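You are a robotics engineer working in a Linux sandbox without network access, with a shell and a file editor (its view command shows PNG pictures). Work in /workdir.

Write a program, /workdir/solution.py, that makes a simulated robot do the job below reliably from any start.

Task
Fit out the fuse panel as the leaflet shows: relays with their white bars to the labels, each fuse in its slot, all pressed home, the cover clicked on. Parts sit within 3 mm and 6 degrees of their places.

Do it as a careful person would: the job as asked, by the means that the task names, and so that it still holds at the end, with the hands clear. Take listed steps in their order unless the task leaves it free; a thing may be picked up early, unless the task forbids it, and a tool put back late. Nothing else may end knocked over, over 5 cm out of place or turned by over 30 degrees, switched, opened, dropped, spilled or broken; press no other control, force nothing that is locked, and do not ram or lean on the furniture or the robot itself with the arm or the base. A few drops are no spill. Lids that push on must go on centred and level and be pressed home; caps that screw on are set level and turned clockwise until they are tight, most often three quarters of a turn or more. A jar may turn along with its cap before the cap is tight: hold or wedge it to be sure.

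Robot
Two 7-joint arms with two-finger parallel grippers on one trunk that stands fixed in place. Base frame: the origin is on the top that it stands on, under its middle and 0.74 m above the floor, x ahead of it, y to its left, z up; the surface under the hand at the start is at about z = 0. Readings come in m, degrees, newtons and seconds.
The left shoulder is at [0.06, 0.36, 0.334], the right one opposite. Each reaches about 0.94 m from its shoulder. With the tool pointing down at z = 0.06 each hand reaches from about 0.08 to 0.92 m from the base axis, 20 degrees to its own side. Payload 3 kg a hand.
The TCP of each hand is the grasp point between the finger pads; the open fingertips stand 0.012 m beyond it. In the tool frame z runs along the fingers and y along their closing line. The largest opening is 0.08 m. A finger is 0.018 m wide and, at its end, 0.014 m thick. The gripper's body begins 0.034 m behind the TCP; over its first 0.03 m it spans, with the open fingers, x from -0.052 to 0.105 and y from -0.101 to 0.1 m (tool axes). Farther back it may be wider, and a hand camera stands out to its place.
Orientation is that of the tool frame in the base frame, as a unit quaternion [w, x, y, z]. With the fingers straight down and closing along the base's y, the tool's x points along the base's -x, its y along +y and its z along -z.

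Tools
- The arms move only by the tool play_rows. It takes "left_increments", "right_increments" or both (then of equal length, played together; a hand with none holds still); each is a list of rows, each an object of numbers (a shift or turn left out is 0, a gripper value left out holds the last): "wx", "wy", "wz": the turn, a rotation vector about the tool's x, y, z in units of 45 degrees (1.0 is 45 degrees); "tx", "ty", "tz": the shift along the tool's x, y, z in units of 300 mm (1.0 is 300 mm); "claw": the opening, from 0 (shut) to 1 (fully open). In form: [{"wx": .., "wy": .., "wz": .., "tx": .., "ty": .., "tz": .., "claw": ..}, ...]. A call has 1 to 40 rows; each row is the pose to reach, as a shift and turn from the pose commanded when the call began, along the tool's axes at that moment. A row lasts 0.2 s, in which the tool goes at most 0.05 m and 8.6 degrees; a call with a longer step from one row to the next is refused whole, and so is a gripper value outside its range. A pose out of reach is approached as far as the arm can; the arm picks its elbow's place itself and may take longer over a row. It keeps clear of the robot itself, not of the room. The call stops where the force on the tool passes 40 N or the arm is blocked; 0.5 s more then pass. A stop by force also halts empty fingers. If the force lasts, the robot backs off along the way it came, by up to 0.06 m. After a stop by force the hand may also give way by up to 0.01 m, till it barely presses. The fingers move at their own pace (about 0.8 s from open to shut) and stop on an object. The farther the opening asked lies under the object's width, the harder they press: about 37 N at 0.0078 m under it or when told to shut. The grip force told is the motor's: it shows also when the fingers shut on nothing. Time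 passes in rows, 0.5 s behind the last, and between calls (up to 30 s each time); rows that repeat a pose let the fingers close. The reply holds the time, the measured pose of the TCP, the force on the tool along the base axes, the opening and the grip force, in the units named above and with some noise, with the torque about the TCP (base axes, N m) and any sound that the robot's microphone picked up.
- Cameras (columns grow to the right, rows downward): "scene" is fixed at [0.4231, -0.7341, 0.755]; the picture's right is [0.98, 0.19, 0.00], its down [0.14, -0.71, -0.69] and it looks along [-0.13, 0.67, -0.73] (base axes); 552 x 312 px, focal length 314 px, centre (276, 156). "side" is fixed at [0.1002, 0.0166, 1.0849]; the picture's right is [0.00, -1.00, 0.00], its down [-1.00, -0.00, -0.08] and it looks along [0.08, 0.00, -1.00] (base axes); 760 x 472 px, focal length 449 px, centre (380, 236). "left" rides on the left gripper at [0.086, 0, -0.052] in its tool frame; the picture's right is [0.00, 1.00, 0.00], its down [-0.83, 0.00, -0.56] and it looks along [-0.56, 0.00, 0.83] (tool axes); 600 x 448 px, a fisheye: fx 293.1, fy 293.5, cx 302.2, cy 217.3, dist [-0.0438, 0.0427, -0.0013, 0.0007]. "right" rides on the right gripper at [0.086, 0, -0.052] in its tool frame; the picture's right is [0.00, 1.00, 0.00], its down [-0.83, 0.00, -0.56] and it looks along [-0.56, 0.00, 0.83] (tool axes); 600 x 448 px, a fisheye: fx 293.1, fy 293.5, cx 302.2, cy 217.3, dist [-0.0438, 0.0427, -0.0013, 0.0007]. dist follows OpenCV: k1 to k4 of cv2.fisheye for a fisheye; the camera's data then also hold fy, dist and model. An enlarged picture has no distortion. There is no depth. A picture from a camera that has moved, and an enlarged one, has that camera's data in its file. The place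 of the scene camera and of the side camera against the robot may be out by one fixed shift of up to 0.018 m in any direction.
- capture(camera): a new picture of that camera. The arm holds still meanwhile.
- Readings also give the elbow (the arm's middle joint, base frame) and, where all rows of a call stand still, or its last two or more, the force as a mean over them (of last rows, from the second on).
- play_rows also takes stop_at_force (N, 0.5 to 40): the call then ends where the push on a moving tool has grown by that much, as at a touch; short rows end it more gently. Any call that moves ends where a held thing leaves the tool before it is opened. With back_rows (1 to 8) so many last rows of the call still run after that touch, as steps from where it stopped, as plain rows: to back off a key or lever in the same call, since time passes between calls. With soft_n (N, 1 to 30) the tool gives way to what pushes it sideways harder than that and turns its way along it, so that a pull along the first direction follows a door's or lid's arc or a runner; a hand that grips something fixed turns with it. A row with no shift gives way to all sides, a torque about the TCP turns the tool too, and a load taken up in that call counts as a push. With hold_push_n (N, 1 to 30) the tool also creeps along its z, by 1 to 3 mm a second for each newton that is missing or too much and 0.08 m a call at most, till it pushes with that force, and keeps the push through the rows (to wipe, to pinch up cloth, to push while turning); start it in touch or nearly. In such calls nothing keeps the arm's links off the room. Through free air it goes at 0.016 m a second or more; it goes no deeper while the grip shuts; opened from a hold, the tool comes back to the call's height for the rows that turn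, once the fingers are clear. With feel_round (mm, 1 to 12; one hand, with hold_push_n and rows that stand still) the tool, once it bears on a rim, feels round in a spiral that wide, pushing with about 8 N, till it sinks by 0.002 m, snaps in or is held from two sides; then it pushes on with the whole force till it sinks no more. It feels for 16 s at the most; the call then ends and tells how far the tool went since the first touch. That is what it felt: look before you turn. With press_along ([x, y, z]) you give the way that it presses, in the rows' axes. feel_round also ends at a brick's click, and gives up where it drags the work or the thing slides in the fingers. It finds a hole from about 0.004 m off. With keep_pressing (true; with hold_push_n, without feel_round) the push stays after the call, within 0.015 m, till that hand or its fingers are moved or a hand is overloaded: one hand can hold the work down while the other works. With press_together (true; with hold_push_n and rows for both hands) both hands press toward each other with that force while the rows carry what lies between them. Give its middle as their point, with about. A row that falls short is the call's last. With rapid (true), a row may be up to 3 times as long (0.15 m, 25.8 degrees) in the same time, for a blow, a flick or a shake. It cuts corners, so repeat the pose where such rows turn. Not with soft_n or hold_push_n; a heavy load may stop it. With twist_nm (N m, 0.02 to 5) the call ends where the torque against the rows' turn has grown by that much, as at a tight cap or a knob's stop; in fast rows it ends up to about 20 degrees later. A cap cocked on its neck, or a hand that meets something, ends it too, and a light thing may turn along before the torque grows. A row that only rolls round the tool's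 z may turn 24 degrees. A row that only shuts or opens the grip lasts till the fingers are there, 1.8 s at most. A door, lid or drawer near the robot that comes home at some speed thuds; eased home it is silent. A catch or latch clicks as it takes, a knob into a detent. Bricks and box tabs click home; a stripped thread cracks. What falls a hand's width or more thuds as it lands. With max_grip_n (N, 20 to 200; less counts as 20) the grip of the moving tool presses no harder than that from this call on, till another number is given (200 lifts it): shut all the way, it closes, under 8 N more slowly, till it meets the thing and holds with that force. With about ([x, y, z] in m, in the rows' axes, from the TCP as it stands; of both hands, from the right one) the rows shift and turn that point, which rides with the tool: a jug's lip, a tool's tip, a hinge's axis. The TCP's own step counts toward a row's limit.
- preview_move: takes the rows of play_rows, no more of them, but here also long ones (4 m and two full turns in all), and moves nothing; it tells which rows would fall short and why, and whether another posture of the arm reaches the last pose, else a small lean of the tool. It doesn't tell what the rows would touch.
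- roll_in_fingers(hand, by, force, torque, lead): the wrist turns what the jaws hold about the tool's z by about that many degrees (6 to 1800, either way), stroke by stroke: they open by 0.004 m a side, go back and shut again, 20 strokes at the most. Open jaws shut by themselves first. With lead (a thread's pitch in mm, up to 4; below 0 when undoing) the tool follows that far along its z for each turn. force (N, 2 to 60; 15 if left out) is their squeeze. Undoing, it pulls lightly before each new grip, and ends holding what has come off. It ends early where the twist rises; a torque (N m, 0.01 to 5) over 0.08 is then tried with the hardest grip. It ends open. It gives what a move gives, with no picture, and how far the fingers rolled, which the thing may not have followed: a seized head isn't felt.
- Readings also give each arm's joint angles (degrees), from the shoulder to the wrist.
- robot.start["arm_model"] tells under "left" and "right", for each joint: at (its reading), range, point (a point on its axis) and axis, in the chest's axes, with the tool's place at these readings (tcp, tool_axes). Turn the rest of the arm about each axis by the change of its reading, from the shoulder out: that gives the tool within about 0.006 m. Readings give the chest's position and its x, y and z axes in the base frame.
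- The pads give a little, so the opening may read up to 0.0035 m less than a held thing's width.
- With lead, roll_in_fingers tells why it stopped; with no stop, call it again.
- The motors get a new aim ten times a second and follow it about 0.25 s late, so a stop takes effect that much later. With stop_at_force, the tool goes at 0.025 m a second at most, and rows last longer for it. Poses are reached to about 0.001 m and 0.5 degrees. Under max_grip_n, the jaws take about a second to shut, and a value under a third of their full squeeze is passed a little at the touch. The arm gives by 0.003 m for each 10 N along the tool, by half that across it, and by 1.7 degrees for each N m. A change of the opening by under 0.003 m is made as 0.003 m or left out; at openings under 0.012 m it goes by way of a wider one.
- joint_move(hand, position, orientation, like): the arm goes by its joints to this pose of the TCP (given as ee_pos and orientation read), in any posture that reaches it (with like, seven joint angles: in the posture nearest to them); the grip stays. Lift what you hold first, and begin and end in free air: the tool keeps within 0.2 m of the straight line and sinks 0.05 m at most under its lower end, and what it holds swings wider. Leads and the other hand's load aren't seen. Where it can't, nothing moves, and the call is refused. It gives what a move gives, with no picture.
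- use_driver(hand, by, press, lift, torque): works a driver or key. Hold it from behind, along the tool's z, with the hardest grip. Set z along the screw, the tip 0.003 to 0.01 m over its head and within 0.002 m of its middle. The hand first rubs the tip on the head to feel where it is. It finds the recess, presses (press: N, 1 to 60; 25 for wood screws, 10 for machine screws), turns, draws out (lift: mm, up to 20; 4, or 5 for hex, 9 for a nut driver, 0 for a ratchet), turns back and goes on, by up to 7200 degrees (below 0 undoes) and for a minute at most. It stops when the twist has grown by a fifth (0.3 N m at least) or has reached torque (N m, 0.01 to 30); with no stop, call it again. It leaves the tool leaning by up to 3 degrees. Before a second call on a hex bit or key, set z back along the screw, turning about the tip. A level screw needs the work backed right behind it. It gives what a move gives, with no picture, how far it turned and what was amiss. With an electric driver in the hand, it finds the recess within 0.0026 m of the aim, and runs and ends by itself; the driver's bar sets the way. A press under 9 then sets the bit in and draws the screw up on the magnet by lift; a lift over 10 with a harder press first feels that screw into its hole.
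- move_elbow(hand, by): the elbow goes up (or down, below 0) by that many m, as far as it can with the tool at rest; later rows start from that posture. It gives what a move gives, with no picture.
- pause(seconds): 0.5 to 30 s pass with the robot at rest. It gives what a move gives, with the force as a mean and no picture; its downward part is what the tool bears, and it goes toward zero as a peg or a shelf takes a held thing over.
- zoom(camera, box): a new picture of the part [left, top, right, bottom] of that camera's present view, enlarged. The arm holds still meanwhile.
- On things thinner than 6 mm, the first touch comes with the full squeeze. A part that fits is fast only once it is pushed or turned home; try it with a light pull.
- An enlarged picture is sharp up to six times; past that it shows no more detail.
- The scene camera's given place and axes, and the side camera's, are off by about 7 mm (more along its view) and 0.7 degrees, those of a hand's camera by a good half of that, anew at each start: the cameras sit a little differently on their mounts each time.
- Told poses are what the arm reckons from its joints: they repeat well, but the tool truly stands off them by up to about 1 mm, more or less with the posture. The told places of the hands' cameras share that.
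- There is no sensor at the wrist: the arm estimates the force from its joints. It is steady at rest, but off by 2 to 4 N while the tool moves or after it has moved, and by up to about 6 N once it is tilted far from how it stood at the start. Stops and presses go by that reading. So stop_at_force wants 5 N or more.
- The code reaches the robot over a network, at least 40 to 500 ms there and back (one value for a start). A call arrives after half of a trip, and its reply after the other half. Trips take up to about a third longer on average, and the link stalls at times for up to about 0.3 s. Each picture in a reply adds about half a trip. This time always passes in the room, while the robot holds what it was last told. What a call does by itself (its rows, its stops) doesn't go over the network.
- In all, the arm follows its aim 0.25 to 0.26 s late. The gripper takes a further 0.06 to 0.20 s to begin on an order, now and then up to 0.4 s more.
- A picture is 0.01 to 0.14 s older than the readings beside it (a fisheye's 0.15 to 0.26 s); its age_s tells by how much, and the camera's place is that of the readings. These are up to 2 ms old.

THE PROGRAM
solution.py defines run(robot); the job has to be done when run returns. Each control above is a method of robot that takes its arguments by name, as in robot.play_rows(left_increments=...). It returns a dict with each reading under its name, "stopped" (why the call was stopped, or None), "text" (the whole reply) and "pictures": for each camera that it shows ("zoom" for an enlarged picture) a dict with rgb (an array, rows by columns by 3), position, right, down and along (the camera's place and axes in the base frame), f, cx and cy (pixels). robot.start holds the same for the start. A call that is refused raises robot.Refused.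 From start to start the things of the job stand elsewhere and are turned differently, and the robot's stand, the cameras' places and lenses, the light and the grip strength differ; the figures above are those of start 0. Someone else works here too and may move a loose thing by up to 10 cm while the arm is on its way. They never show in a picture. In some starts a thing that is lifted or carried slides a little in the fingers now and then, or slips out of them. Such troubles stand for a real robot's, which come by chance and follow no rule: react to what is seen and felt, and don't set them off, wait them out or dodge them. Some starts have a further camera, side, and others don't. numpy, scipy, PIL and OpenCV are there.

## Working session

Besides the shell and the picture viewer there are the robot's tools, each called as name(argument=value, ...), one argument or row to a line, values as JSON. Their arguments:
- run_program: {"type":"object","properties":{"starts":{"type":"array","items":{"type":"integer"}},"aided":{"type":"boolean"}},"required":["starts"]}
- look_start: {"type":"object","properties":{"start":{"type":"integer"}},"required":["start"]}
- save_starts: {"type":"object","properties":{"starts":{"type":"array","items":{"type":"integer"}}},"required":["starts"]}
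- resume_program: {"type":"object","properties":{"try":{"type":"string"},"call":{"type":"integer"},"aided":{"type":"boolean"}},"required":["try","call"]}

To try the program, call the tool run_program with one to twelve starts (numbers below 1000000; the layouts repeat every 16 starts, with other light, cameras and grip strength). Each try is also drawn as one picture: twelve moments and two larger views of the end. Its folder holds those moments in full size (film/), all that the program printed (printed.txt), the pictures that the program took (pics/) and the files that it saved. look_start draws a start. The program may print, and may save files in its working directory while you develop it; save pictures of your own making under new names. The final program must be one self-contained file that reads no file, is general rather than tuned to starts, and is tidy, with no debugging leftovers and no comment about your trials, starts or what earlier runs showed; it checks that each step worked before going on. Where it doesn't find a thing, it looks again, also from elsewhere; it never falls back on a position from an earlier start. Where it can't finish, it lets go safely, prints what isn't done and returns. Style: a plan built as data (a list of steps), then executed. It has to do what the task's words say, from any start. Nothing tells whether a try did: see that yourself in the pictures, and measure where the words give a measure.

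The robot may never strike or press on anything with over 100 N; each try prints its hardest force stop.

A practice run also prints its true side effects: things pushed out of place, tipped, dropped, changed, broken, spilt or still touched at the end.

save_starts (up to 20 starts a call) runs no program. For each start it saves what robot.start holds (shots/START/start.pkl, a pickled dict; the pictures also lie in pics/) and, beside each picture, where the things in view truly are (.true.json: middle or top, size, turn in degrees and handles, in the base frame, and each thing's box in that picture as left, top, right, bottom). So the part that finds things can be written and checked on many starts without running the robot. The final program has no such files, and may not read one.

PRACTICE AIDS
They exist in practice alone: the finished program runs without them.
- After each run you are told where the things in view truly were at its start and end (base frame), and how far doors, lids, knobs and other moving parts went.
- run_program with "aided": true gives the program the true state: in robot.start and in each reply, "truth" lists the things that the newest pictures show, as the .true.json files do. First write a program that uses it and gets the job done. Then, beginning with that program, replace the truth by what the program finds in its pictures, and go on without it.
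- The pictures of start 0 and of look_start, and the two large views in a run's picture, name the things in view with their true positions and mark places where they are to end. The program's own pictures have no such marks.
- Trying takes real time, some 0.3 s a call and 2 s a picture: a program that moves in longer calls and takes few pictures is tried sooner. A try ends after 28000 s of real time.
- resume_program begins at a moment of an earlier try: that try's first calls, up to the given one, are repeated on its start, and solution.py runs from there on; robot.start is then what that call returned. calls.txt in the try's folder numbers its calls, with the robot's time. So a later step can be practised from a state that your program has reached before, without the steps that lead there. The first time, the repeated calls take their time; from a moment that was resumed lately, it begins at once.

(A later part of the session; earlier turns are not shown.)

```bash
cd /workdir && ls src dev && wc -l src/* && cat src/60_job.py
```

```text
dev:
__pycache__
ba0.py
build.py
collect.py
covers.pkl
data.py
dbg.py
e_prev.py
e_ref.py
fake.py
fix.pkl
he0.pkl
layouts.py
lib.py
logs.py
obs.pkl
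overviews.pkl
parts.pkl
prevq.pkl
prevr.pkl
replay.py
sheet.py
sol.py
t_a.py
t_cal.py
t_cov.py
t_cov2.py
t_cov3.py
t_dim.py
t_dim2.py
t_h2.py
t_hand.py
t_id.py
t_leaf.py
t_panel.py
t_part.py
t_prev.py
t_prev2.py
t_prev3.py
t_ref.py
t_ref2.py
t_ref3.py
t_survey.py
trouble.py
view_old.txt
world.py

src:
00_head.py
10_geom.py
20_robot.py
30_see.py
35_things.py
37_chart.py
40_rig.py
45_grasp.py
50_scene.py
60_job.py
   31 src/00_head.py
  118 src/10_geom.py
  113 src/20_robot.py
  196 src/30_see.py
  137 src/35_things.py
  129 src/37_chart.py
  262 src/40_rig.py
   85 src/45_grasp.py
  369 src/50_scene.py
  509 src/60_job.py
 1949 total
# ---------------------------------------------------------------- doing the job

HOLDER_SPOTS = [(x * MM, y * MM, 0) for y in (0, 56, -56) for x in (12, -55)]
HANDLE_GRIPS = [(cost, tool_down((0, 0, height * MM), yaw, tilt)) for yaw in (0, 180)
                for cost, tilt, height in ((0, 15, 15.5), (0.15, 0, 14), (0.3, 30, 16.5), (0.5, -15, 15.5))]
HANDLE_WIDTH = 16 * MM
COVER_BALLS = np.array([(x, y, -21, 26) for x in np.linspace(-82, 82, 5) for y in (-40, 0, 40)]) * MM
NUDGES = np.array([(0, 0, 0), (0, 0, 0), (0, 1, 0), (0, -1, 0), (1, 0, 0), (-1, 0, 0)]) * 0.8 * MM
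HOVER = 0.095
TOUCH = 7
Hold = namedtuple("Hold", "hand part pose by_head")


class Job:
    """The steps of the job. Each may be called again after it has raised Trouble."""

    def __init__(self, robot):
        self.scene = Scene(robot)
        self.rig = self.scene.rig
        self.hold = None
        self.meeting = None
        self.troubles_with_hold = 0

    # ---- looking round

    def draw_back(self):
        for hand in HANDS:
            x, _, z = self.rig.aim[hand][:3, 3]
            self.rig.slide(hand, raised(self.rig.aim[hand], max(0.36 - z, 0)), 0.045)
            self.rig.slide(hand, shift(min(0.42 - x, 0)) @ self.rig.aim[hand], 0.045)

    def survey(self):
        self.scene.find_parts(self.scene.survey())

    def find_all_parts(self):
        if self.scene.missing():
            views = self.scene.overviews()
            self.scene.find_the_holder(views)
            self.scene.find_parts(views)
        if self.scene.missing():
            raise Trouble("not found: " + ", ".join(f"a {colour} {kind.name}" for kind, colour in self.scene.missing()))

    # ---- holding

    def take_hold(self, hold):
        """Note what is held (a part of None is the cover), so that the arm's ways leave room for it."""
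        self.hold = hold
        self.rig.load = {hand: np.zeros((0, 4)) for hand in HANDS}
        if hold is not None:
            balls = COVER_BALLS if hold.part is None else np.array([[0, 0, -5 * MM, 25 * MM]])
            self.rig.load[hold.hand] = np.c_[apply(hold.pose, balls[:, :3]), balls[:, 3]]

    def check_hold(self):
        hand, part = self.hold.hand, self.hold.part
        if self.rig.opening(hand) < 4 * MM:
            self.take_hold(None)
            raise Trouble(f"{part or 'the cover'} is not in the {hand} hand")

    def carry(self, poses):
        self.check_hold()
        self.rig.travel(self.hold.hand, poses)
        self.check_hold()

    def measure_hold(self):
        hand, part, held, _ = self.hold
        self.check_hold()
        self.take_hold(self.hold._replace(pose=self.scene.part_in_hand(hand, part.kind, held)))
        return self.hold.pose

    def let_go(self):
        hand = self.hold.hand
        self.rig.grip(hand, self.rig.opening(hand) + 9 * MM)
        self.take_hold(None)

    def reach_down(self, hand, tool):
        """Lower the tool gently; tells whether it got there without meeting anything."""
        self.rig.slide(hand, raised(tool, max(0.066 - tool[2, 3] + FINGERTIP, 0.02)), 0.02)
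        self.rig.slide(hand, tool, 0.005, hold=1, stop_at_force=TOUCH)
        return self.rig.pose(hand)[2, 3] < tool[2, 3] + 2.5 * MM

    # ---- choosing a hand and a grasp

    def seats(self, kind, slot, held):
        """The tool's poses that have a part, held at `held`, home in its slot."""
        return [self.scene.panel @ slot @ kind.seat @ way @ inv(held) for way in kind.turns]

    def best_seat(self, hand, kind, slot, held):
        """The cost and index of the easiest of those poses; the camera should look over empty slots."""
        costs = []
        for tool in self.seats(kind, slot, held):
            behind = apply(tool, [23 * MM, 0, 13 * MM])
            taken = any(norm(part.pose[:3, 3] - behind) < 10 * MM for part in self.scene.seated)
            costs.append(self.rig.effort(hand, [raised(tool, 0.075), tool]) + 0.4 * taken)
        return min(costs), int(np.argmin(costs))

    def way_to_pass(self, part, slot):
        """The cost, hand and grasp for taking a part straight to the other hand, if that is easy enough."""
        ways = []
        for grasp in grasps(part, self.scene.boxes(part), True)[:1]:
            held = inv(head_grasp(inv(grasp.tool) @ part.pose))
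            for hand in HANDS:
                cost = grasp.cost + part.setbacks[hand, True]
                cost += self.rig.effort(hand, [raised(grasp.tool, HOVER), grasp.tool])
                if grasp.cost < 1.2 and cost < 3:
                    ways.append((cost + self.best_seat(OTHER[hand], part.kind, slot, held)[0], hand, grasp))
        return min((way for way in ways if way[0] < 3.5), key=lambda way: way[0], default=None)

    def way_to_lift(self, part):
        """The cost, hand and grasp for taking a part up anyhow."""
        ways, tried = [], []
        doubt = MM * sum(part.setbacks[hand, False] for hand in HANDS)
        boxes = self.scene.boxes(part)
        for grasp in grasps(part, grown(boxes, min(doubt, 1.4 * MM)), False) or grasps(part, boxes, False):
            if len(tried) > 14 or any(grasp.cost > way[0] for way in ways):
                break
            if not any(np.allclose(grasp.tool[:3, :3], other, atol=0.01) for other in tried):
                tried.append(grasp.tool[:3, :3])
                ways += [(grasp.cost + self.rig.effort(hand, [raised(grasp.tool, HOVER), grasp.tool])
                          + part.setbacks[hand, False], hand, grasp) for hand in HANDS]
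        return min((way for way in ways if np.isfinite(way[0])), key=lambda way: way[0], default=None)

    # ---- picking up and laying down

    def pick(self, part, hand, grasp, to_pass):
        rig, scene = self.rig, self.scene
        part.setbacks[hand, to_pass] += 1
        rig.travel(hand, [raised(grasp.tool, HOVER), grasp.tool])
        rig.grip(hand, grasp.opening)
        in_part = inv(part.pose) @ grasp.tool
        if not scene.look_again(hand, part):
            scene.loose.remove(part)
            scene.examine(part.pose[:2, 3], [part.kind])
            raise Trouble(f"{part} isn't where it was")
        tool, floor = part.pose @ in_part, apply(part.pose, part.kind.corners)[:, 2].min()
        for other in scene.loose:
            if other is not part and clearance(tool[None], grasp.opening, other.boxes(), floor)[0] < 5 * MM:
                scene.look_again(hand, other)
        if clearance(tool[None], grasp.opening, scene.boxes(part), floor)[0] < 0:
            raise Trouble(f"{part} lies nearer to its neighbours than it seemed")
        try:
            if not self.reach_down(hand, tool):
                raise Trouble(f"the fingers met something beside {part}")
            scene.loose.remove(part)
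            rig.grip(hand, 0)
            DEBUG("picked", None, (hand, rig.opening(hand), grasp.width))
            held = inv(rig.pose(hand)) @ part.pose
            across = apply(held, part.kind.corners)[:, 1]
            self.take_hold(Hold(hand, part, shift(y=-(across.max() + across.min()) / 2) @ held, False))
            self.troubles_with_hold = 0
        finally:
            rig.slide(hand, raised(tool, HOVER), 0.015)
        self.check_hold()
        part.setbacks[hand, to_pass] -= 1

    def laying_pose(self):
        """A free place on the holder, and the tool's pose that has the held part lying there."""
        hand, part, held, _ = self.hold
        opening = self.rig.opening(hand) + 9 * MM
        spots = [spot for spot in apply(self.scene.holder, HOLDER_SPOTS)
                 if all(norm(other.pose[:2, 3] - spot[:2]) > 0.052 for other in self.scene.loose)]
        for (_, tilt), spot, yaw in itertools.product(laying_tilts(part.kind, held)[:12], spots,
                                                      (90 * SIDE[hand], -90 * SIDE[hand], 180)):
            R = tool_down((0, 0, 0), 0, tilt) @ rotation_of(held)
            tool = part.kind.resting(spot, HOLDER_TOP, spun(R, yaw - heading(-R[:3, 2]))) @ inv(held)
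            tool = raised(tool, max(0.3 * MM, HOLDER_TOP + MM - apply(tool, finger_points(opening))[:, 2].min()))
            if (clearance(tool[None], opening, self.scene.boxes(), HOLDER_TOP)[0] > 3 * MM
                    and self.rig.effort(hand, [raised(tool, HOVER), tool]) < 2):
                return spot, tool
        raise Trouble("there is no room on the holder")

    def lay_down(self):
        """Lay the held part on the holder, on its side."""
        rig, scene = self.rig, self.scene
        hand, part, _, _ = self.hold
        spot, tool = self.laying_pose()
        self.carry([raised(tool, HOVER), tool])
        try:
            rig.slide(hand, raised(tool, 0.025), 0.02)
            rig.slide(hand, tool, 0.003, hold=1, stop_at_force=TOUCH)
            self.check_hold()
            self.let_go()
        finally:
            rig.slide(hand, raised(tool, HOVER), 0.02)
        found = scene.identify(rig.look(hand, spot, 0.045), spot, [part.kind], 14 * MM)
        if found is None:
            raise Trouble(f"{part} isn't seen where it was laid")
        part.pose, part.setbacks = found.pose, Counter()
        scene.loose.append(part)

    def move_to_holder(self, part):
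        """Lay a part on the holder; where it can't be taken, the nearest other part goes there first."""
        others = sorted(self.scene.loose, key=lambda other: norm(other.pose[:3, 3] - part.pose[:3, 3]))
        for other in others[:3]:
            way = self.way_to_lift(other) if norm(other.pose[:3, 3] - part.pose[:3, 3]) < 0.07 else None
            if way is not None:
                DEBUG("restage", None, (str(other), way[1], way[0], way[2].cost))
                self.pick(other, *way[1:], to_pass=False)
                return self.lay_down()
        raise Trouble(f"{part} can't be taken")

    def clear_the_panels_edge(self):
        """Move the parts that the filled panel would be in the way of."""
        self.find_all_parts()
        full = placed(self.scene.panel, FULL_PANEL.boxes)
        for part in list(self.scene.loose):
            boxes = self.scene.boxes(part)
            if near(full, part.pose[:3, 3], 0.12) and not any(g.cost < 1.2 for g in grasps(part, boxes + full, True)):
                now, later = (min([g.cost for g in grasps(part, b, False)], default=9) for b in (boxes, boxes + full))
                if later > max(now + 0.3, 1.2):
                    self.move_to_holder(part)

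    def fetch(self, kind, colour, slot):
        """Take up a part so that it can be passed on."""
        for _ in range(4):
            self.find_all_parts()
            parts = [part for part in self.scene.loose if part.kind is kind and part.colour == colour]
            ways = [(*way, part) for part in parts for way in [self.way_to_pass(part, slot)] if way]
            if ways:
                cost, hand, grasp, part = min(ways, key=lambda way: way[0])
                DEBUG("direct", None, (str(part), hand, cost, grasp.cost))
                return self.pick(part, hand, grasp, to_pass=True)
            self.move_to_holder(min(parts, key=lambda part: sum(part.setbacks.values())))
        raise Trouble(f"no {colour} {kind.name} lies so that it can be passed on")

    # ---- passing from hand to hand

    def meeting_place(self):
        """Where the hands meet: low over the holder if they can, else near it."""
        if self.meeting is None:
            x, y = self.scene.holder[:2, 3]
            places = [np.array([px, py, 0.135]) for px in (x + 0.02, x + 0.07) for py in (y, y - 0.05, y + 0.05, y / 2, 0)]
            self.meeting = min(places, key=lambda place: 2 * norm(place[:2] - [x, y]) + sum(
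                self.rig.effort(hand, [pose @ shift(z=-0.08), pose])
                for hand in HANDS for pose in [tool_down(place, 90 * SIDE[hand], -45)]))
        return self.meeting

    def pass_over(self):
        """The other hand takes the part by its head."""
        rig = self.rig
        giver, part, held, _ = self.hold
        taker, kind, width = OTHER[giver], part.kind, 2 * part.kind.half[0]
        offer = tool_down(self.meeting_place(), 90 * SIDE[taker], -45) @ inv(head_grasp(held)) @ inv(held)
        self.carry([offer @ shift(z=-0.09), offer])
        rig.slide(giver, offer)
        held = self.measure_hold()
        fingers = apply(inv(held), finger_points(rig.opening(giver)))
        beside = np.abs(fingers @ head_grasp(held)[:3, 0]) < 13 * MM
        tips = max([*fingers[beside, 2] + 2.3 * MM, -2 * MM])
        if tips > kind.half[2] - 6 * MM or abs(rig.opening(giver) - width) > 3 * MM:
            self.lay_down()
            raise Trouble(f"{part} sat badly in the {giver} hand")
        grasp = head_grasp(held, tips + FINGERTIP)
        tool = rig.pose(giver) @ held @ grasp
        rig.grip(taker, width + 13 * MM)
        rig.travel(taker, [tool @ shift(z=-0.07), tool], make_room=False)
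        try:
            rig.slide(taker, tool @ shift(z=-0.03), 0.02, hold=1)
            self.check_hold()
            pose, roll = self.scene.part_on_offer(taker, kind, tool @ inv(grasp))
            grasp = inv(roll) @ grasp
            tool = pose @ grasp
            rig.slide(taker, tool, 0.005, hold=1, stop_at_force=TOUCH)
            self.check_hold()
            if norm(rig.pose(taker)[:3, 3] - tool[:3, 3]) > 2.5 * MM:
                raise Trouble(f"the {taker} hand was stopped short of {part}")
            if abs(rig.grip(taker, 0) - width) > 3 * MM:
                rig.grip(taker, width + 13 * MM)
                raise Trouble(f"the {taker} hand missed {part}")
        except Trouble:
            rig.slide(taker, tool @ shift(z=-0.1), 0.02)
            raise
        DEBUG("took", None, (rig.opening(taker), rig.force(taker), rig.force(giver)))
        rig.grip(giver, width + 13 * MM)
        self.take_hold(Hold(taker, part, inv(grasp), True))
        rig.slide(giver, rig.aim[giver] @ shift(z=-0.1), 0.02)
        self.check_hold()

    # ---- pressing home

    def enter(self, hand, home, travel):
        """Line the tool up above `home`, and lower it a little past where its load enters, `travel` above home.

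        Gives the aim for home, making up for what the arm falls short, or None if the load doesn't enter.
        """
        above = raised(home, travel + 3 * MM)
        self.rig.slide(hand, above, 0.006, hold=2)
        off = (above - self.rig.pose(hand))[:2, 3]
        if norm(off) > 0.25 * MM:
            home = shift(*off) @ home
            self.rig.slide(hand, shift(*off) @ above, hold=2)
        self.check_hold()
        self.rig.slide(hand, raised(home, travel - 5.5 * MM), 0.002, hold=2)
        self.check_hold()
        depth = home[2, 3] + travel - self.rig.pose(hand)[2, 3]
        DEBUG("entry", None, (off, depth, self.rig.force(hand), self.rig.read["stopped"]))
        return home if depth > 2.2 * MM else None

    def push(self, hand, home):
        """Push ever harder, by aiming below `home`, until a snap is heard; then ease off. Tells whether it was."""
        snaps = self.rig.snaps
        for beyond in (8.5 * MM, 12 * MM, 16 * MM):
            stopped = self.rig.slide(hand, raised(home, -beyond), 0.002, hold=3)["stopped"]
            DEBUG("push", None, (self.rig.force(hand), self.rig.pose(hand)[2, 3] - home[2, 3], self.rig.snaps - snaps, stopped))
            if stopped or self.rig.snaps > snaps:
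                break
        self.rig.slide(hand, raised(home, self.rig.pose(hand)[2, 3] - home[2, 3]), 0.004)
        return self.rig.snaps > snaps

    def line_up(self, slot, way, nudge):
        """Look at the held part and its slot from just above; the tool's pose that will have it home."""
        hand, part, held, _ = self.hold
        kind = part.kind
        self.rig.slide(hand, raised(self.seats(kind, slot, held)[way], kind.travel + 0.024), 0.015, hold=1)
        held = self.measure_hold()
        tool = self.seats(kind, slot, held)[way]
        boxes = placed(self.scene.panel, PANEL_BOXES) + [other.boxes()[0] for other in self.scene.seated]
        if clearance(tool[None], self.rig.opening(hand) + 5 * MM, boxes, 0)[0] < 0:
            self.troubles_with_hold += 1
            raise Trouble(f"{part} has slid too far in the {hand} hand")
        seen = self.scene.slot_seen(hand, slot, placed(held, kind.shape.boxes))
        return shift(*apply(seen @ kind.seat, kind.tips + nudge) - apply(tool @ held, kind.tips)) @ tool

    def insert(self, slot):
        """Push the part that is held by its head into its slot, and let go."""
        rig, scene = self.rig, self.scene
        hand, part, held, _ = self.hold
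        kind, seat, snaps = part.kind, scene.panel @ slot @ part.kind.seat, rig.snaps
        _, way = self.best_seat(hand, kind, slot, held)
        tool = self.seats(kind, slot, held)[way]
        self.carry([raised(tool, 0.075), tool])
        try:
            for nudge in NUDGES:
                home = self.enter(hand, self.line_up(slot, way, nudge), kind.travel)
                if home is not None:
                    break
            else:
                raise Trouble(f"{part} doesn't enter its slot")
            if not self.push(hand, home):
                off = inv(seat) @ rig.pose(hand) @ self.measure_hold()
                if norm(off[:2, 3]) > 3.5 * MM or off[2, 3] > kind.travel - 2.5 * MM:
                    raise Trouble(f"{part} didn't go into its slot")
            self.let_go()
            part.pose, part.home = seat, rig.snaps > snaps
            scene.seated.append(part)
        finally:
            rig.slide(hand, raised(rig.aim[hand], 0.03), 0.01)
            rig.slide(hand, raised(tool, 0.075), 0.02)

    def press_home(self, part):
        """Press on a part's head with shut fingers."""
        rig = self.rig
        head = apply(part.pose, [0, 0, part.kind.half[2] + FINGERTIP])
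        ways = [(hand, tool_down(head, heading(part.pose[:3, 1]) + yaw)) for hand in HANDS for yaw in (0, 180)]
        hand, home = min(ways, key=lambda way: rig.effort(way[0], [raised(way[1], 0.06), way[1]]))
        rig.travel(hand, [raised(home, 0.06), home])
        rig.grip(hand, 0)
        rig.slide(hand, raised(home, part.kind.travel + 3 * MM), 0.015)
        part.home = self.push(hand, home) or self.push(hand, home) or rig.pose(hand)[2, 3] < home[2, 3] + 2 * MM
        rig.slide(hand, raised(home, 0.06), 0.015)
        if not part.home:
            raise Trouble(f"{part} doesn't go home")

    def part_in(self, kind, colour, slot):
        """The part in this slot, if any; one that is missing may have dropped into it."""
        scene, seat = self.scene, self.scene.panel @ slot @ kind.seat
        part = next((part for part in scene.seated if np.allclose(part.pose, seat)), None)
        if part is None and self.hold is None and (kind, colour) in scene.missing():
            view = next(scene.close_ups(seat[:3, 3], 0.04), None)
            if view is not None and scene.height_in_slot(view, kind, slot) is not None:
                part = Part(kind, seat, colour)
                scene.seated.append(part)
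        return part

    def fit(self, kind, colour, slot):
        if self.part_in(kind, colour, slot) is None:
            if self.hold is not None and (self.hold.part.kind, self.hold.part.colour) != (kind, colour):
                self.lay_down()
            if self.hold is None:
                self.fetch(kind, colour, slot)
            if not self.hold.by_head:
                self.pass_over()
            hand = self.hold.hand
            self.insert(slot)
            self.scene.height_in_slot(self.rig.look(hand, (self.scene.panel @ slot @ kind.seat)[:3, 3], 0.03), kind, slot)
        part = self.part_in(kind, colour, slot)
        if not part.home:
            self.press_home(part)

    # ---- the cover

    def cover_seat(self, hand, held):
        """The cost and the cover's pose in the panel's frame for the easier way round."""
        def effort(seat):
            tool = self.scene.panel @ seat @ inv(held)
            return self.rig.effort(hand, [raised(tool, 0.075), tool])

        return min(((effort(seat), seat) for seat in (COVER_SEAT @ turn("z", yaw) for yaw in (90, -90))),
                   key=lambda pair: pair[0])

    def take_the_cover(self):
        rig, scene = self.rig, self.scene
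        if scene.cover is None:
            scene.find_the_cover(scene.overviews())
        ways = [(cost + rig.effort(hand, [raised(scene.cover @ grip, HOVER), scene.cover @ grip])
                 + self.cover_seat(hand, inv(grip))[0], hand, grip) for hand in HANDS for cost, grip in HANDLE_GRIPS]
        cost, hand, grip = min(ways, key=lambda way: way[0])
        DEBUG("direct", None, ("the cov er", hand, cost, np.degrees(np.arcsin(grip[2, 0]))))
        rig.travel(hand, [raised(scene.cover @ grip, HOVER), scene.cover @ grip])
        rig.grip(hand, HANDLE_WIDTH + 20 * MM)
        seen = scene.cover_seen(hand, scene.cover, 8 * MM)
        scene.cover = None if seen is None else levelled(seen, scene.cover[2, 3])
        if seen is None:
            raise Trouble("the cover isn't where it was")
        tool = scene.cover @ grip
        try:
            if not self.reach_down(hand, tool):
                raise Trouble("the fingers met something beside the cover's handle")
            rig.grip(hand, 0)
            DEBUG("picked", None, (hand, rig.opening(hand)))
            self.take_hold(Hold(hand, None, inv(rig.pose(hand)) @ scene.cover, False))
            scene.cover, self.troubles_with_hold = None, 0
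        finally:
            rig.slide(hand, raised(tool, HOVER), 0.012)
        self.check_hold()

    def close(self):
        rig, scene = self.rig, self.scene
        if self.hold is None:
            self.take_the_cover()
        hand, _, held, _ = self.hold
        _, seat = self.cover_seat(hand, held)
        tool, travel, snaps = scene.panel @ seat @ inv(held), 8 * MM, rig.snaps
        self.carry([raised(tool, 0.075), tool])
        try:
            for height, nudge in [(0.045, NUDGES[0])] + [(0.016, nudge) for nudge in NUDGES]:
                rig.slide(hand, raised(tool, height), 0.01, hold=2)
                self.check_hold()
                held, panel = scene.cover_over_panel(hand, held)
                self.take_hold(self.hold._replace(pose=held))
                tool = levelled(panel @ shift(*1.5 * nudge), panel[2, 3]) @ seat @ inv(held)
                home = self.enter(hand, tool, travel) if height < 0.02 else None
                if home is not None:
                    break
            else:
                raise Trouble("the cover doesn't go over the panel's edge")
            self.push(hand, home)
            self.let_go()
            scene.cover = scene.panel @ seat
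        finally:
            rig.slide(hand, raised(rig.aim[hand], 0.03), 0.01)
            rig.slide(hand, raised(tool, HOVER), 0.02)
        scene.cover_seen(hand, scene.cover, 4 * MM)
        if rig.snaps == snaps:
            print("The cover wasn't heard to click.")

    # ---- between and after the steps

    def recover(self):
        """After trouble: a part that has given trouble twice is laid down, to be taken afresh."""
        if self.hold is not None and self.hold.part is not None:
            self.troubles_with_hold += 1
            if self.troubles_with_hold > 1:
                self.lay_down()

    def clear_hands(self):
        for hand in HANDS:
            self.rig.park(hand)

    def give_up(self):
        if self.hold is not None and self.hold.part is not None:
            self.lay_down()
        self.clear_hands()


Step = namedtuple("Step", "name action arguments")
PLAN = ([Step("draw the hands back", Job.draw_back, ()),
         Step("find the large things", Job.survey, ()),
         Step("find the parts", Job.find_all_parts, ()),
         Step("clear the panel's edge", Job.clear_the_panels_edge, ())]
        + [Step(f"fit the {colour} {kind.name}", Job.fit, (kind, colour, slot)) for kind, colour, slot in FITTINGS]
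        + [Step("put the cover on", Job.close, ()),
           Step("clear the hands", Job.clear_hands, ())])
ATTEMPTS = 6


def attempt(name, action, *arguments):
    """Run an action; tells whether it worked."""
    try:
        action(*arguments)
    except Trouble as trouble:
        DEBUG("trouble", None, f"{name}: {trouble}")
        print(f"{name}: {trouble}")
        return False
    return True


def run(robot):
    job = Job(robot)
    for k, step in enumerate(PLAN):
        DEBUG("step", None, step.name, job)
        for _ in range(ATTEMPTS):
            if attempt(step.name, step.action, job, *step.arguments):
                break
            attempt("recover", job.recover)
        else:
            attempt("let go", job.give_up)
            print("Not done:", "; ".join(left.name for left in PLAN[k:]))
            return
    print("The panel is fitted out and closed.")
```

```bash
cd /workdir && cat src/00* src/10* src/20*
```

```text
"""Fit out the fuse panel: three relays, eight fuses, then the cover.

The parts lie on their sides. One hand picks a part up across its width and
passes it to the other, which takes it by the head and presses it home. A part
that lies badly for this is first laid on the wooden holder. Everything is found
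with the hand cameras, which are calibrated on the panel's slots.
"""
import colorsys
import itertools
from collections import Counter, namedtuple

import cv2
import numpy as np
from scipy import ndimage
from scipy.optimize import least_squares
from scipy.spatial.transform import Rotation

MM = 0.001
HANDS = ("left", "right")
OTHER = {"left": "right", "right": "left"}
SIDE = {"left": 1, "right": -1}


class Trouble(Exception):
    """A step did not work out."""


class Refusal(Trouble):
    """The robot would not carry out a call."""


# ---------------------------------------------------------------- poses and boxes

def shift(x=0.0, y=0.0, z=0.0):
    T = np.eye(4)
    T[:3, 3] = x, y, z
    return T


def turn(axis, degrees):
    T = np.eye(4)
    T[:3, :3] = Rotation.from_euler(axis, degrees, degrees=True).as_matrix()
    return T


def twist(v):
    """The pose for a shift v[:3] (m) and a rotation vector v[3:] (rad)."""
    T = shift(*v[:3])
    T[:3, :3] = Rotation.from_rotvec(v[3:]).as_matrix()
    return T


def untwist(T):
    return np.r_[T[:3, 3], Rotation.from_matrix(T[:3, :3]).as_rotvec()]


def inv(T):
    return np.linalg.inv(T)


def apply(T, points):
    return np.asarray(points, float) @ np.swapaxes(T[..., :3, :3], -1, -2) + (
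        T[:3, 3] if T.ndim == 2 else T[..., None, :3, 3])


def norm(v):
    return np.linalg.norm(v, axis=-1)


def heading(v):
    return np.degrees(np.arctan2(v[1], v[0]))


def raised(T, height):
    return shift(z=height) @ T


def rotation_of(T):
    return shift(*-T[:3, 3]) @ T


def spun(T, degrees, axis="z"):
    """The pose turned about an axis of the outer frame through its own origin."""
    return shift(*T[:3, 3]) @ turn(axis, degrees) @ rotation_of(T)


def tipped(T, angles):
    """The pose tipped by each of these angles toward every side."""
    return [spun(spun(spun(T, -yaw), angle, "x"), yaw) for angle in angles for yaw in range(0, 360, 45)]


def alike(a, b, distance, degrees):
    way = untwist(inv(a) @ b)
    return norm(way[:3]) < distance and np.degrees(norm(way[3:])) < degrees


def levelled(T, z):
    return shift(*T[:2, 3], z) @ turn("z", heading(T[:3, 0]))


def tool_down(place, yaw, tilt=0.0):
    """Fingers down, the camera's side (tool x) toward yaw; a positive tilt raises the camera."""
    return shift(*place) @ turn("z", yaw) @ turn("x", 180) @ turn("y", tilt)


def box(x, y, z, T=np.eye(4)):
    """A box from its three ranges (mm) in frame T, as (pose of its middle, half sizes)."""
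    ends = np.array([x, y, z], float) * MM
    return T @ shift(*ends.mean(1)), (ends[:, 1] - ends[:, 0]) / 2


def placed(T, boxes):
    return [(T @ middle, half) for middle, half in boxes]


def grown(boxes, margin):
    return [(middle, half + margin) for middle, half in boxes]


def corners(one_box):
    middle, half = one_box
    return apply(middle, np.array(list(itertools.product((-1, 1), repeat=3))) * half)


def distance_to(boxes, points):
    """Signed distance of each point to the nearest box."""
    best = np.full(points.shape[:-1], np.inf)
    for middle, half in boxes:
        over = np.abs((points - middle[:3, 3]) @ middle[:3, :3]) - half
        best = np.minimum(best, norm(np.maximum(over, 0)) + np.minimum(over.max(-1), 0))
    return best


def near(boxes, point, reach):
    return [b for b in boxes if distance_to([b], point) < reach]


def hidden(boxes, eye, points):
    """Which points have a box between them and the eye."""
    out = np.zeros(len(points), bool)
    for middle, half in boxes:
        start = (eye - middle[:3, 3]) @ middle[:3, :3]
        way = (points - eye) @ middle[:3, :3] + 1e-12
        a, b = (-half - start) / way, (half - start) / way
        enter, leave = np.minimum(a, b).max(1), np.maximum(a, b).min(1)
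        out |= (enter < leave) & (leave > 0) & (enter < 1)
    return out


# ---------------------------------------------------------------- the robot's shape

FINGERTIP = 12 * MM
PAD_HALF = 8.75 * MM
FULL_OPENING = 80 * MM
CAMERA_MOUNT = shift(0.086, 0, -0.052) @ turn("y", -34.2) @ turn("z", 90)
ROBOT_POST = [box((-52, 52), (-52, 52), (0, 48)), box((-130, 72), (-30, 30), (40, 106)),
              box((-25, 25), (-25, 25), (0, 900), shift(z=0.1) @ turn("y", -12))]
ARM_FEET = [box((back, front), (-wide, wide), (0, high), shift(0.06, 0.36 * side)) for side in (1, -1)
            for back, front, wide, high in ((-150, 25, 94, 75), (0, 54, 62, 60), (0, 72, 36, 50),
                                            (-100, 28, 62, 280), (0, 48, 48, 280), (0, 62, 30, 280))]
UPPER_ARM, ELBOW, WRIST, PALM = 4, 6, 10, 13


def hand_boxes(opening):
    """The fingers and the palm in the tool frame."""
    boxes = [box((-21, 21), (-101, 101), (-100, -34))]
    for side in (0, 180):
        finger = turn("z", side) @ shift(y=opening / 2)
        boxes += [box((-9, 9), (0, 14.5), (-5.5, 12), finger), box((-10, 10), (9, 21), (-15, -5), finger),
                  box((-11, 11), (11, 26), (-34, -15), finger)]
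    return boxes


def finger_points(opening):
    """Points on the skin of both fingers in the tool frame."""
    rings = [(12, 0, 14.5), (4, 0, 14.5), (-5, 0, 15), (-14, 12, 21), (-23, 11, 26), (-33, 11, 26)]
    points = np.array([(x, y + opening / 2 / MM, z) for z, inner, outer in rings
                       for x in np.linspace(-8.75, 8.75, 5) for y in np.linspace(inner, outer, 4)
                       if abs(x) == 8.75 or y in (inner, outer)]) * MM
    return np.vstack([points, points * [1, -1, 1]])


PALM_BALLS = np.array(
    [(x, y, -46, 14) for x in (-9, 9) for y in np.linspace(-89, 89, 13)]
    + [(0, y, z, 26) for z in (-66, -86) for y in np.linspace(-78, 78, 7)]
    + [(-43, y, z, 14) for y in (-8, 8) for z in (-53, -73)]
    + [(93, 0, -63, 21), (70, 0, -75, 12), (50, 0, -83, 12), (0, 0, -130, 50), (0, 0, -165, 55)]) * MM


class Arm:
    """Kinematics of one arm; joint angles are in radians, one posture a row."""

    def __init__(self, model, chest):
        self.at = np.radians(model["at"])
        self.low, self.high = np.radians(model["range"]).T
        self.points = np.array(model["point"]) + chest
        self.axes = np.array(model["axis"]) / norm(np.array(model["axis"]))[:, None]
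        self.tool = shift(*(np.array(model["tcp"]) + chest))
        self.tool[:3, :3] = Rotation.from_matrix(np.array(model["tool_axes"]).T).as_matrix()
        likely = np.radians([(-70, 80), (-70, 50), (-70, 90), (80, 165), (-90, 90), (10, 100), (-200, 110)])
        cramped = np.radians([(-80, 80), (-20, 30), (-90, 90), (150, 170), (-150, 150), (-25, 20), (-200, 110)])
        self.seeds = np.vstack([np.random.default_rng(0).uniform(*r.T, (48, 7)) for r in (likely, cramped)])

    def chain(self, q):
        """Points and axes of the joints, and the tool's pose."""
        T = np.tile(np.eye(4), (len(q), 1, 1))
        points, axes = [], []
        for k in range(7):
            points.append(T[:, :3, :3] @ self.points[k] + T[:, :3, 3])
            axes.append(T[:, :3, :3] @ self.axes[k])
            step = np.tile(np.eye(4), (len(q), 1, 1))
            step[:, :3, :3] = Rotation.from_rotvec(np.outer(q[:, k] - self.at[k], self.axes[k])).as_matrix()
            step[:, :3, 3] = self.points[k] - step[:, :3, :3] @ self.points[k]
            T = T @ step
        return np.stack(points, 1), np.stack(axes, 1), T @ self.tool

    def solve(self, goal, q, rounds=40):
        """Postures near q that put the tool at goal, and which of them do."""
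        spare = np.radians(2)
        for _ in range(rounds):
            points, axes, T = self.chain(q)
            wrong = Rotation.from_matrix(goal[:3, :3] @ np.swapaxes(T[:, :3, :3], 1, 2)).as_rotvec()
            error = np.c_[goal[:3, 3] - T[:, :3, 3], 0.3 * wrong]
            if norm(error).max() < 0.2 * MM:
                break
            J = np.concatenate([np.cross(axes, T[:, None, :3, 3] - points), 0.3 * axes], 2)
            ease = np.clip(np.minimum(q - self.low, self.high - q) / 0.5, 0.05, 1)[:, :, None]
            damped = np.swapaxes(J, 1, 2) @ (ease * J) + 2e-4 * np.eye(6)
            step = (ease * J @ np.linalg.solve(damped, error[:, :, None]))[:, :, 0]
            step /= np.maximum(1, np.abs(step).max(1, keepdims=True) / 0.5)
            q = np.clip(q + step, self.low + spare, self.high - spare)
        return q, norm(error) < 1 * MM

    def strain(self, q):
        """A cost that grows near the ends of the joints' ranges."""
        room = np.degrees(np.minimum(q - self.low, self.high - q))
        return (np.maximum(0, 1 - room / [25, 25, 25, 14, 25, 25, 30]) ** 2 + np.maximum(0, 2 - room / 3.5)).sum(-1)

    def balls(self, q):
        """Balls (x, y, z, radius) round the links from the foot on, and the tool's pose."""
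        points, axes, T = self.chain(q)
        shoulder, upper, elbow, wrist = points[:, 1], points[:, 2], points[:, 3], points[:, 4]
        fore = wrist + axes[:, 4] * ((elbow - wrist) * axes[:, 4]).sum(1, keepdims=True)
        head = apply(T, [(0, 0, -0.207), (0, 0, -0.25)])
        chain = [(shoulder * [1, 1, h], 0.057) for h in (0.4, 0.7)]
        chain += [(shoulder + axes[:, 1] * side * 0.06, 0.07) for side in (1, -1)]
        chain += [(shoulder + (upper - shoulder) * a, 0.07) for a in (0.35, 0.7)] + [(elbow, 0.1)]
        chain += [(fore + (wrist - fore) * a, 0.07) for a in (0.15, 0.45, 0.72)]
        chain += [(wrist, 0.085), (head[:, 0], 0.055), (head[:, 1], 0.05)]
        return np.stack([np.c_[middle, np.full(len(q), r)] for middle, r in chain], 1), T


def box_gap(boxes, balls):
    """The least gap between the boxes and a set of balls, for each posture."""
    return (distance_to(boxes, balls[..., :3]) - balls[..., 3]).min(1)


def ball_gap(a, b):
    """The least gap between two sets of balls, for each posture."""
    return (norm(a[:, :, None, :3] - b[:, None, :, :3]) - a[:, :, None, 3] - b[:, None, :, 3]).min((1, 2))
```

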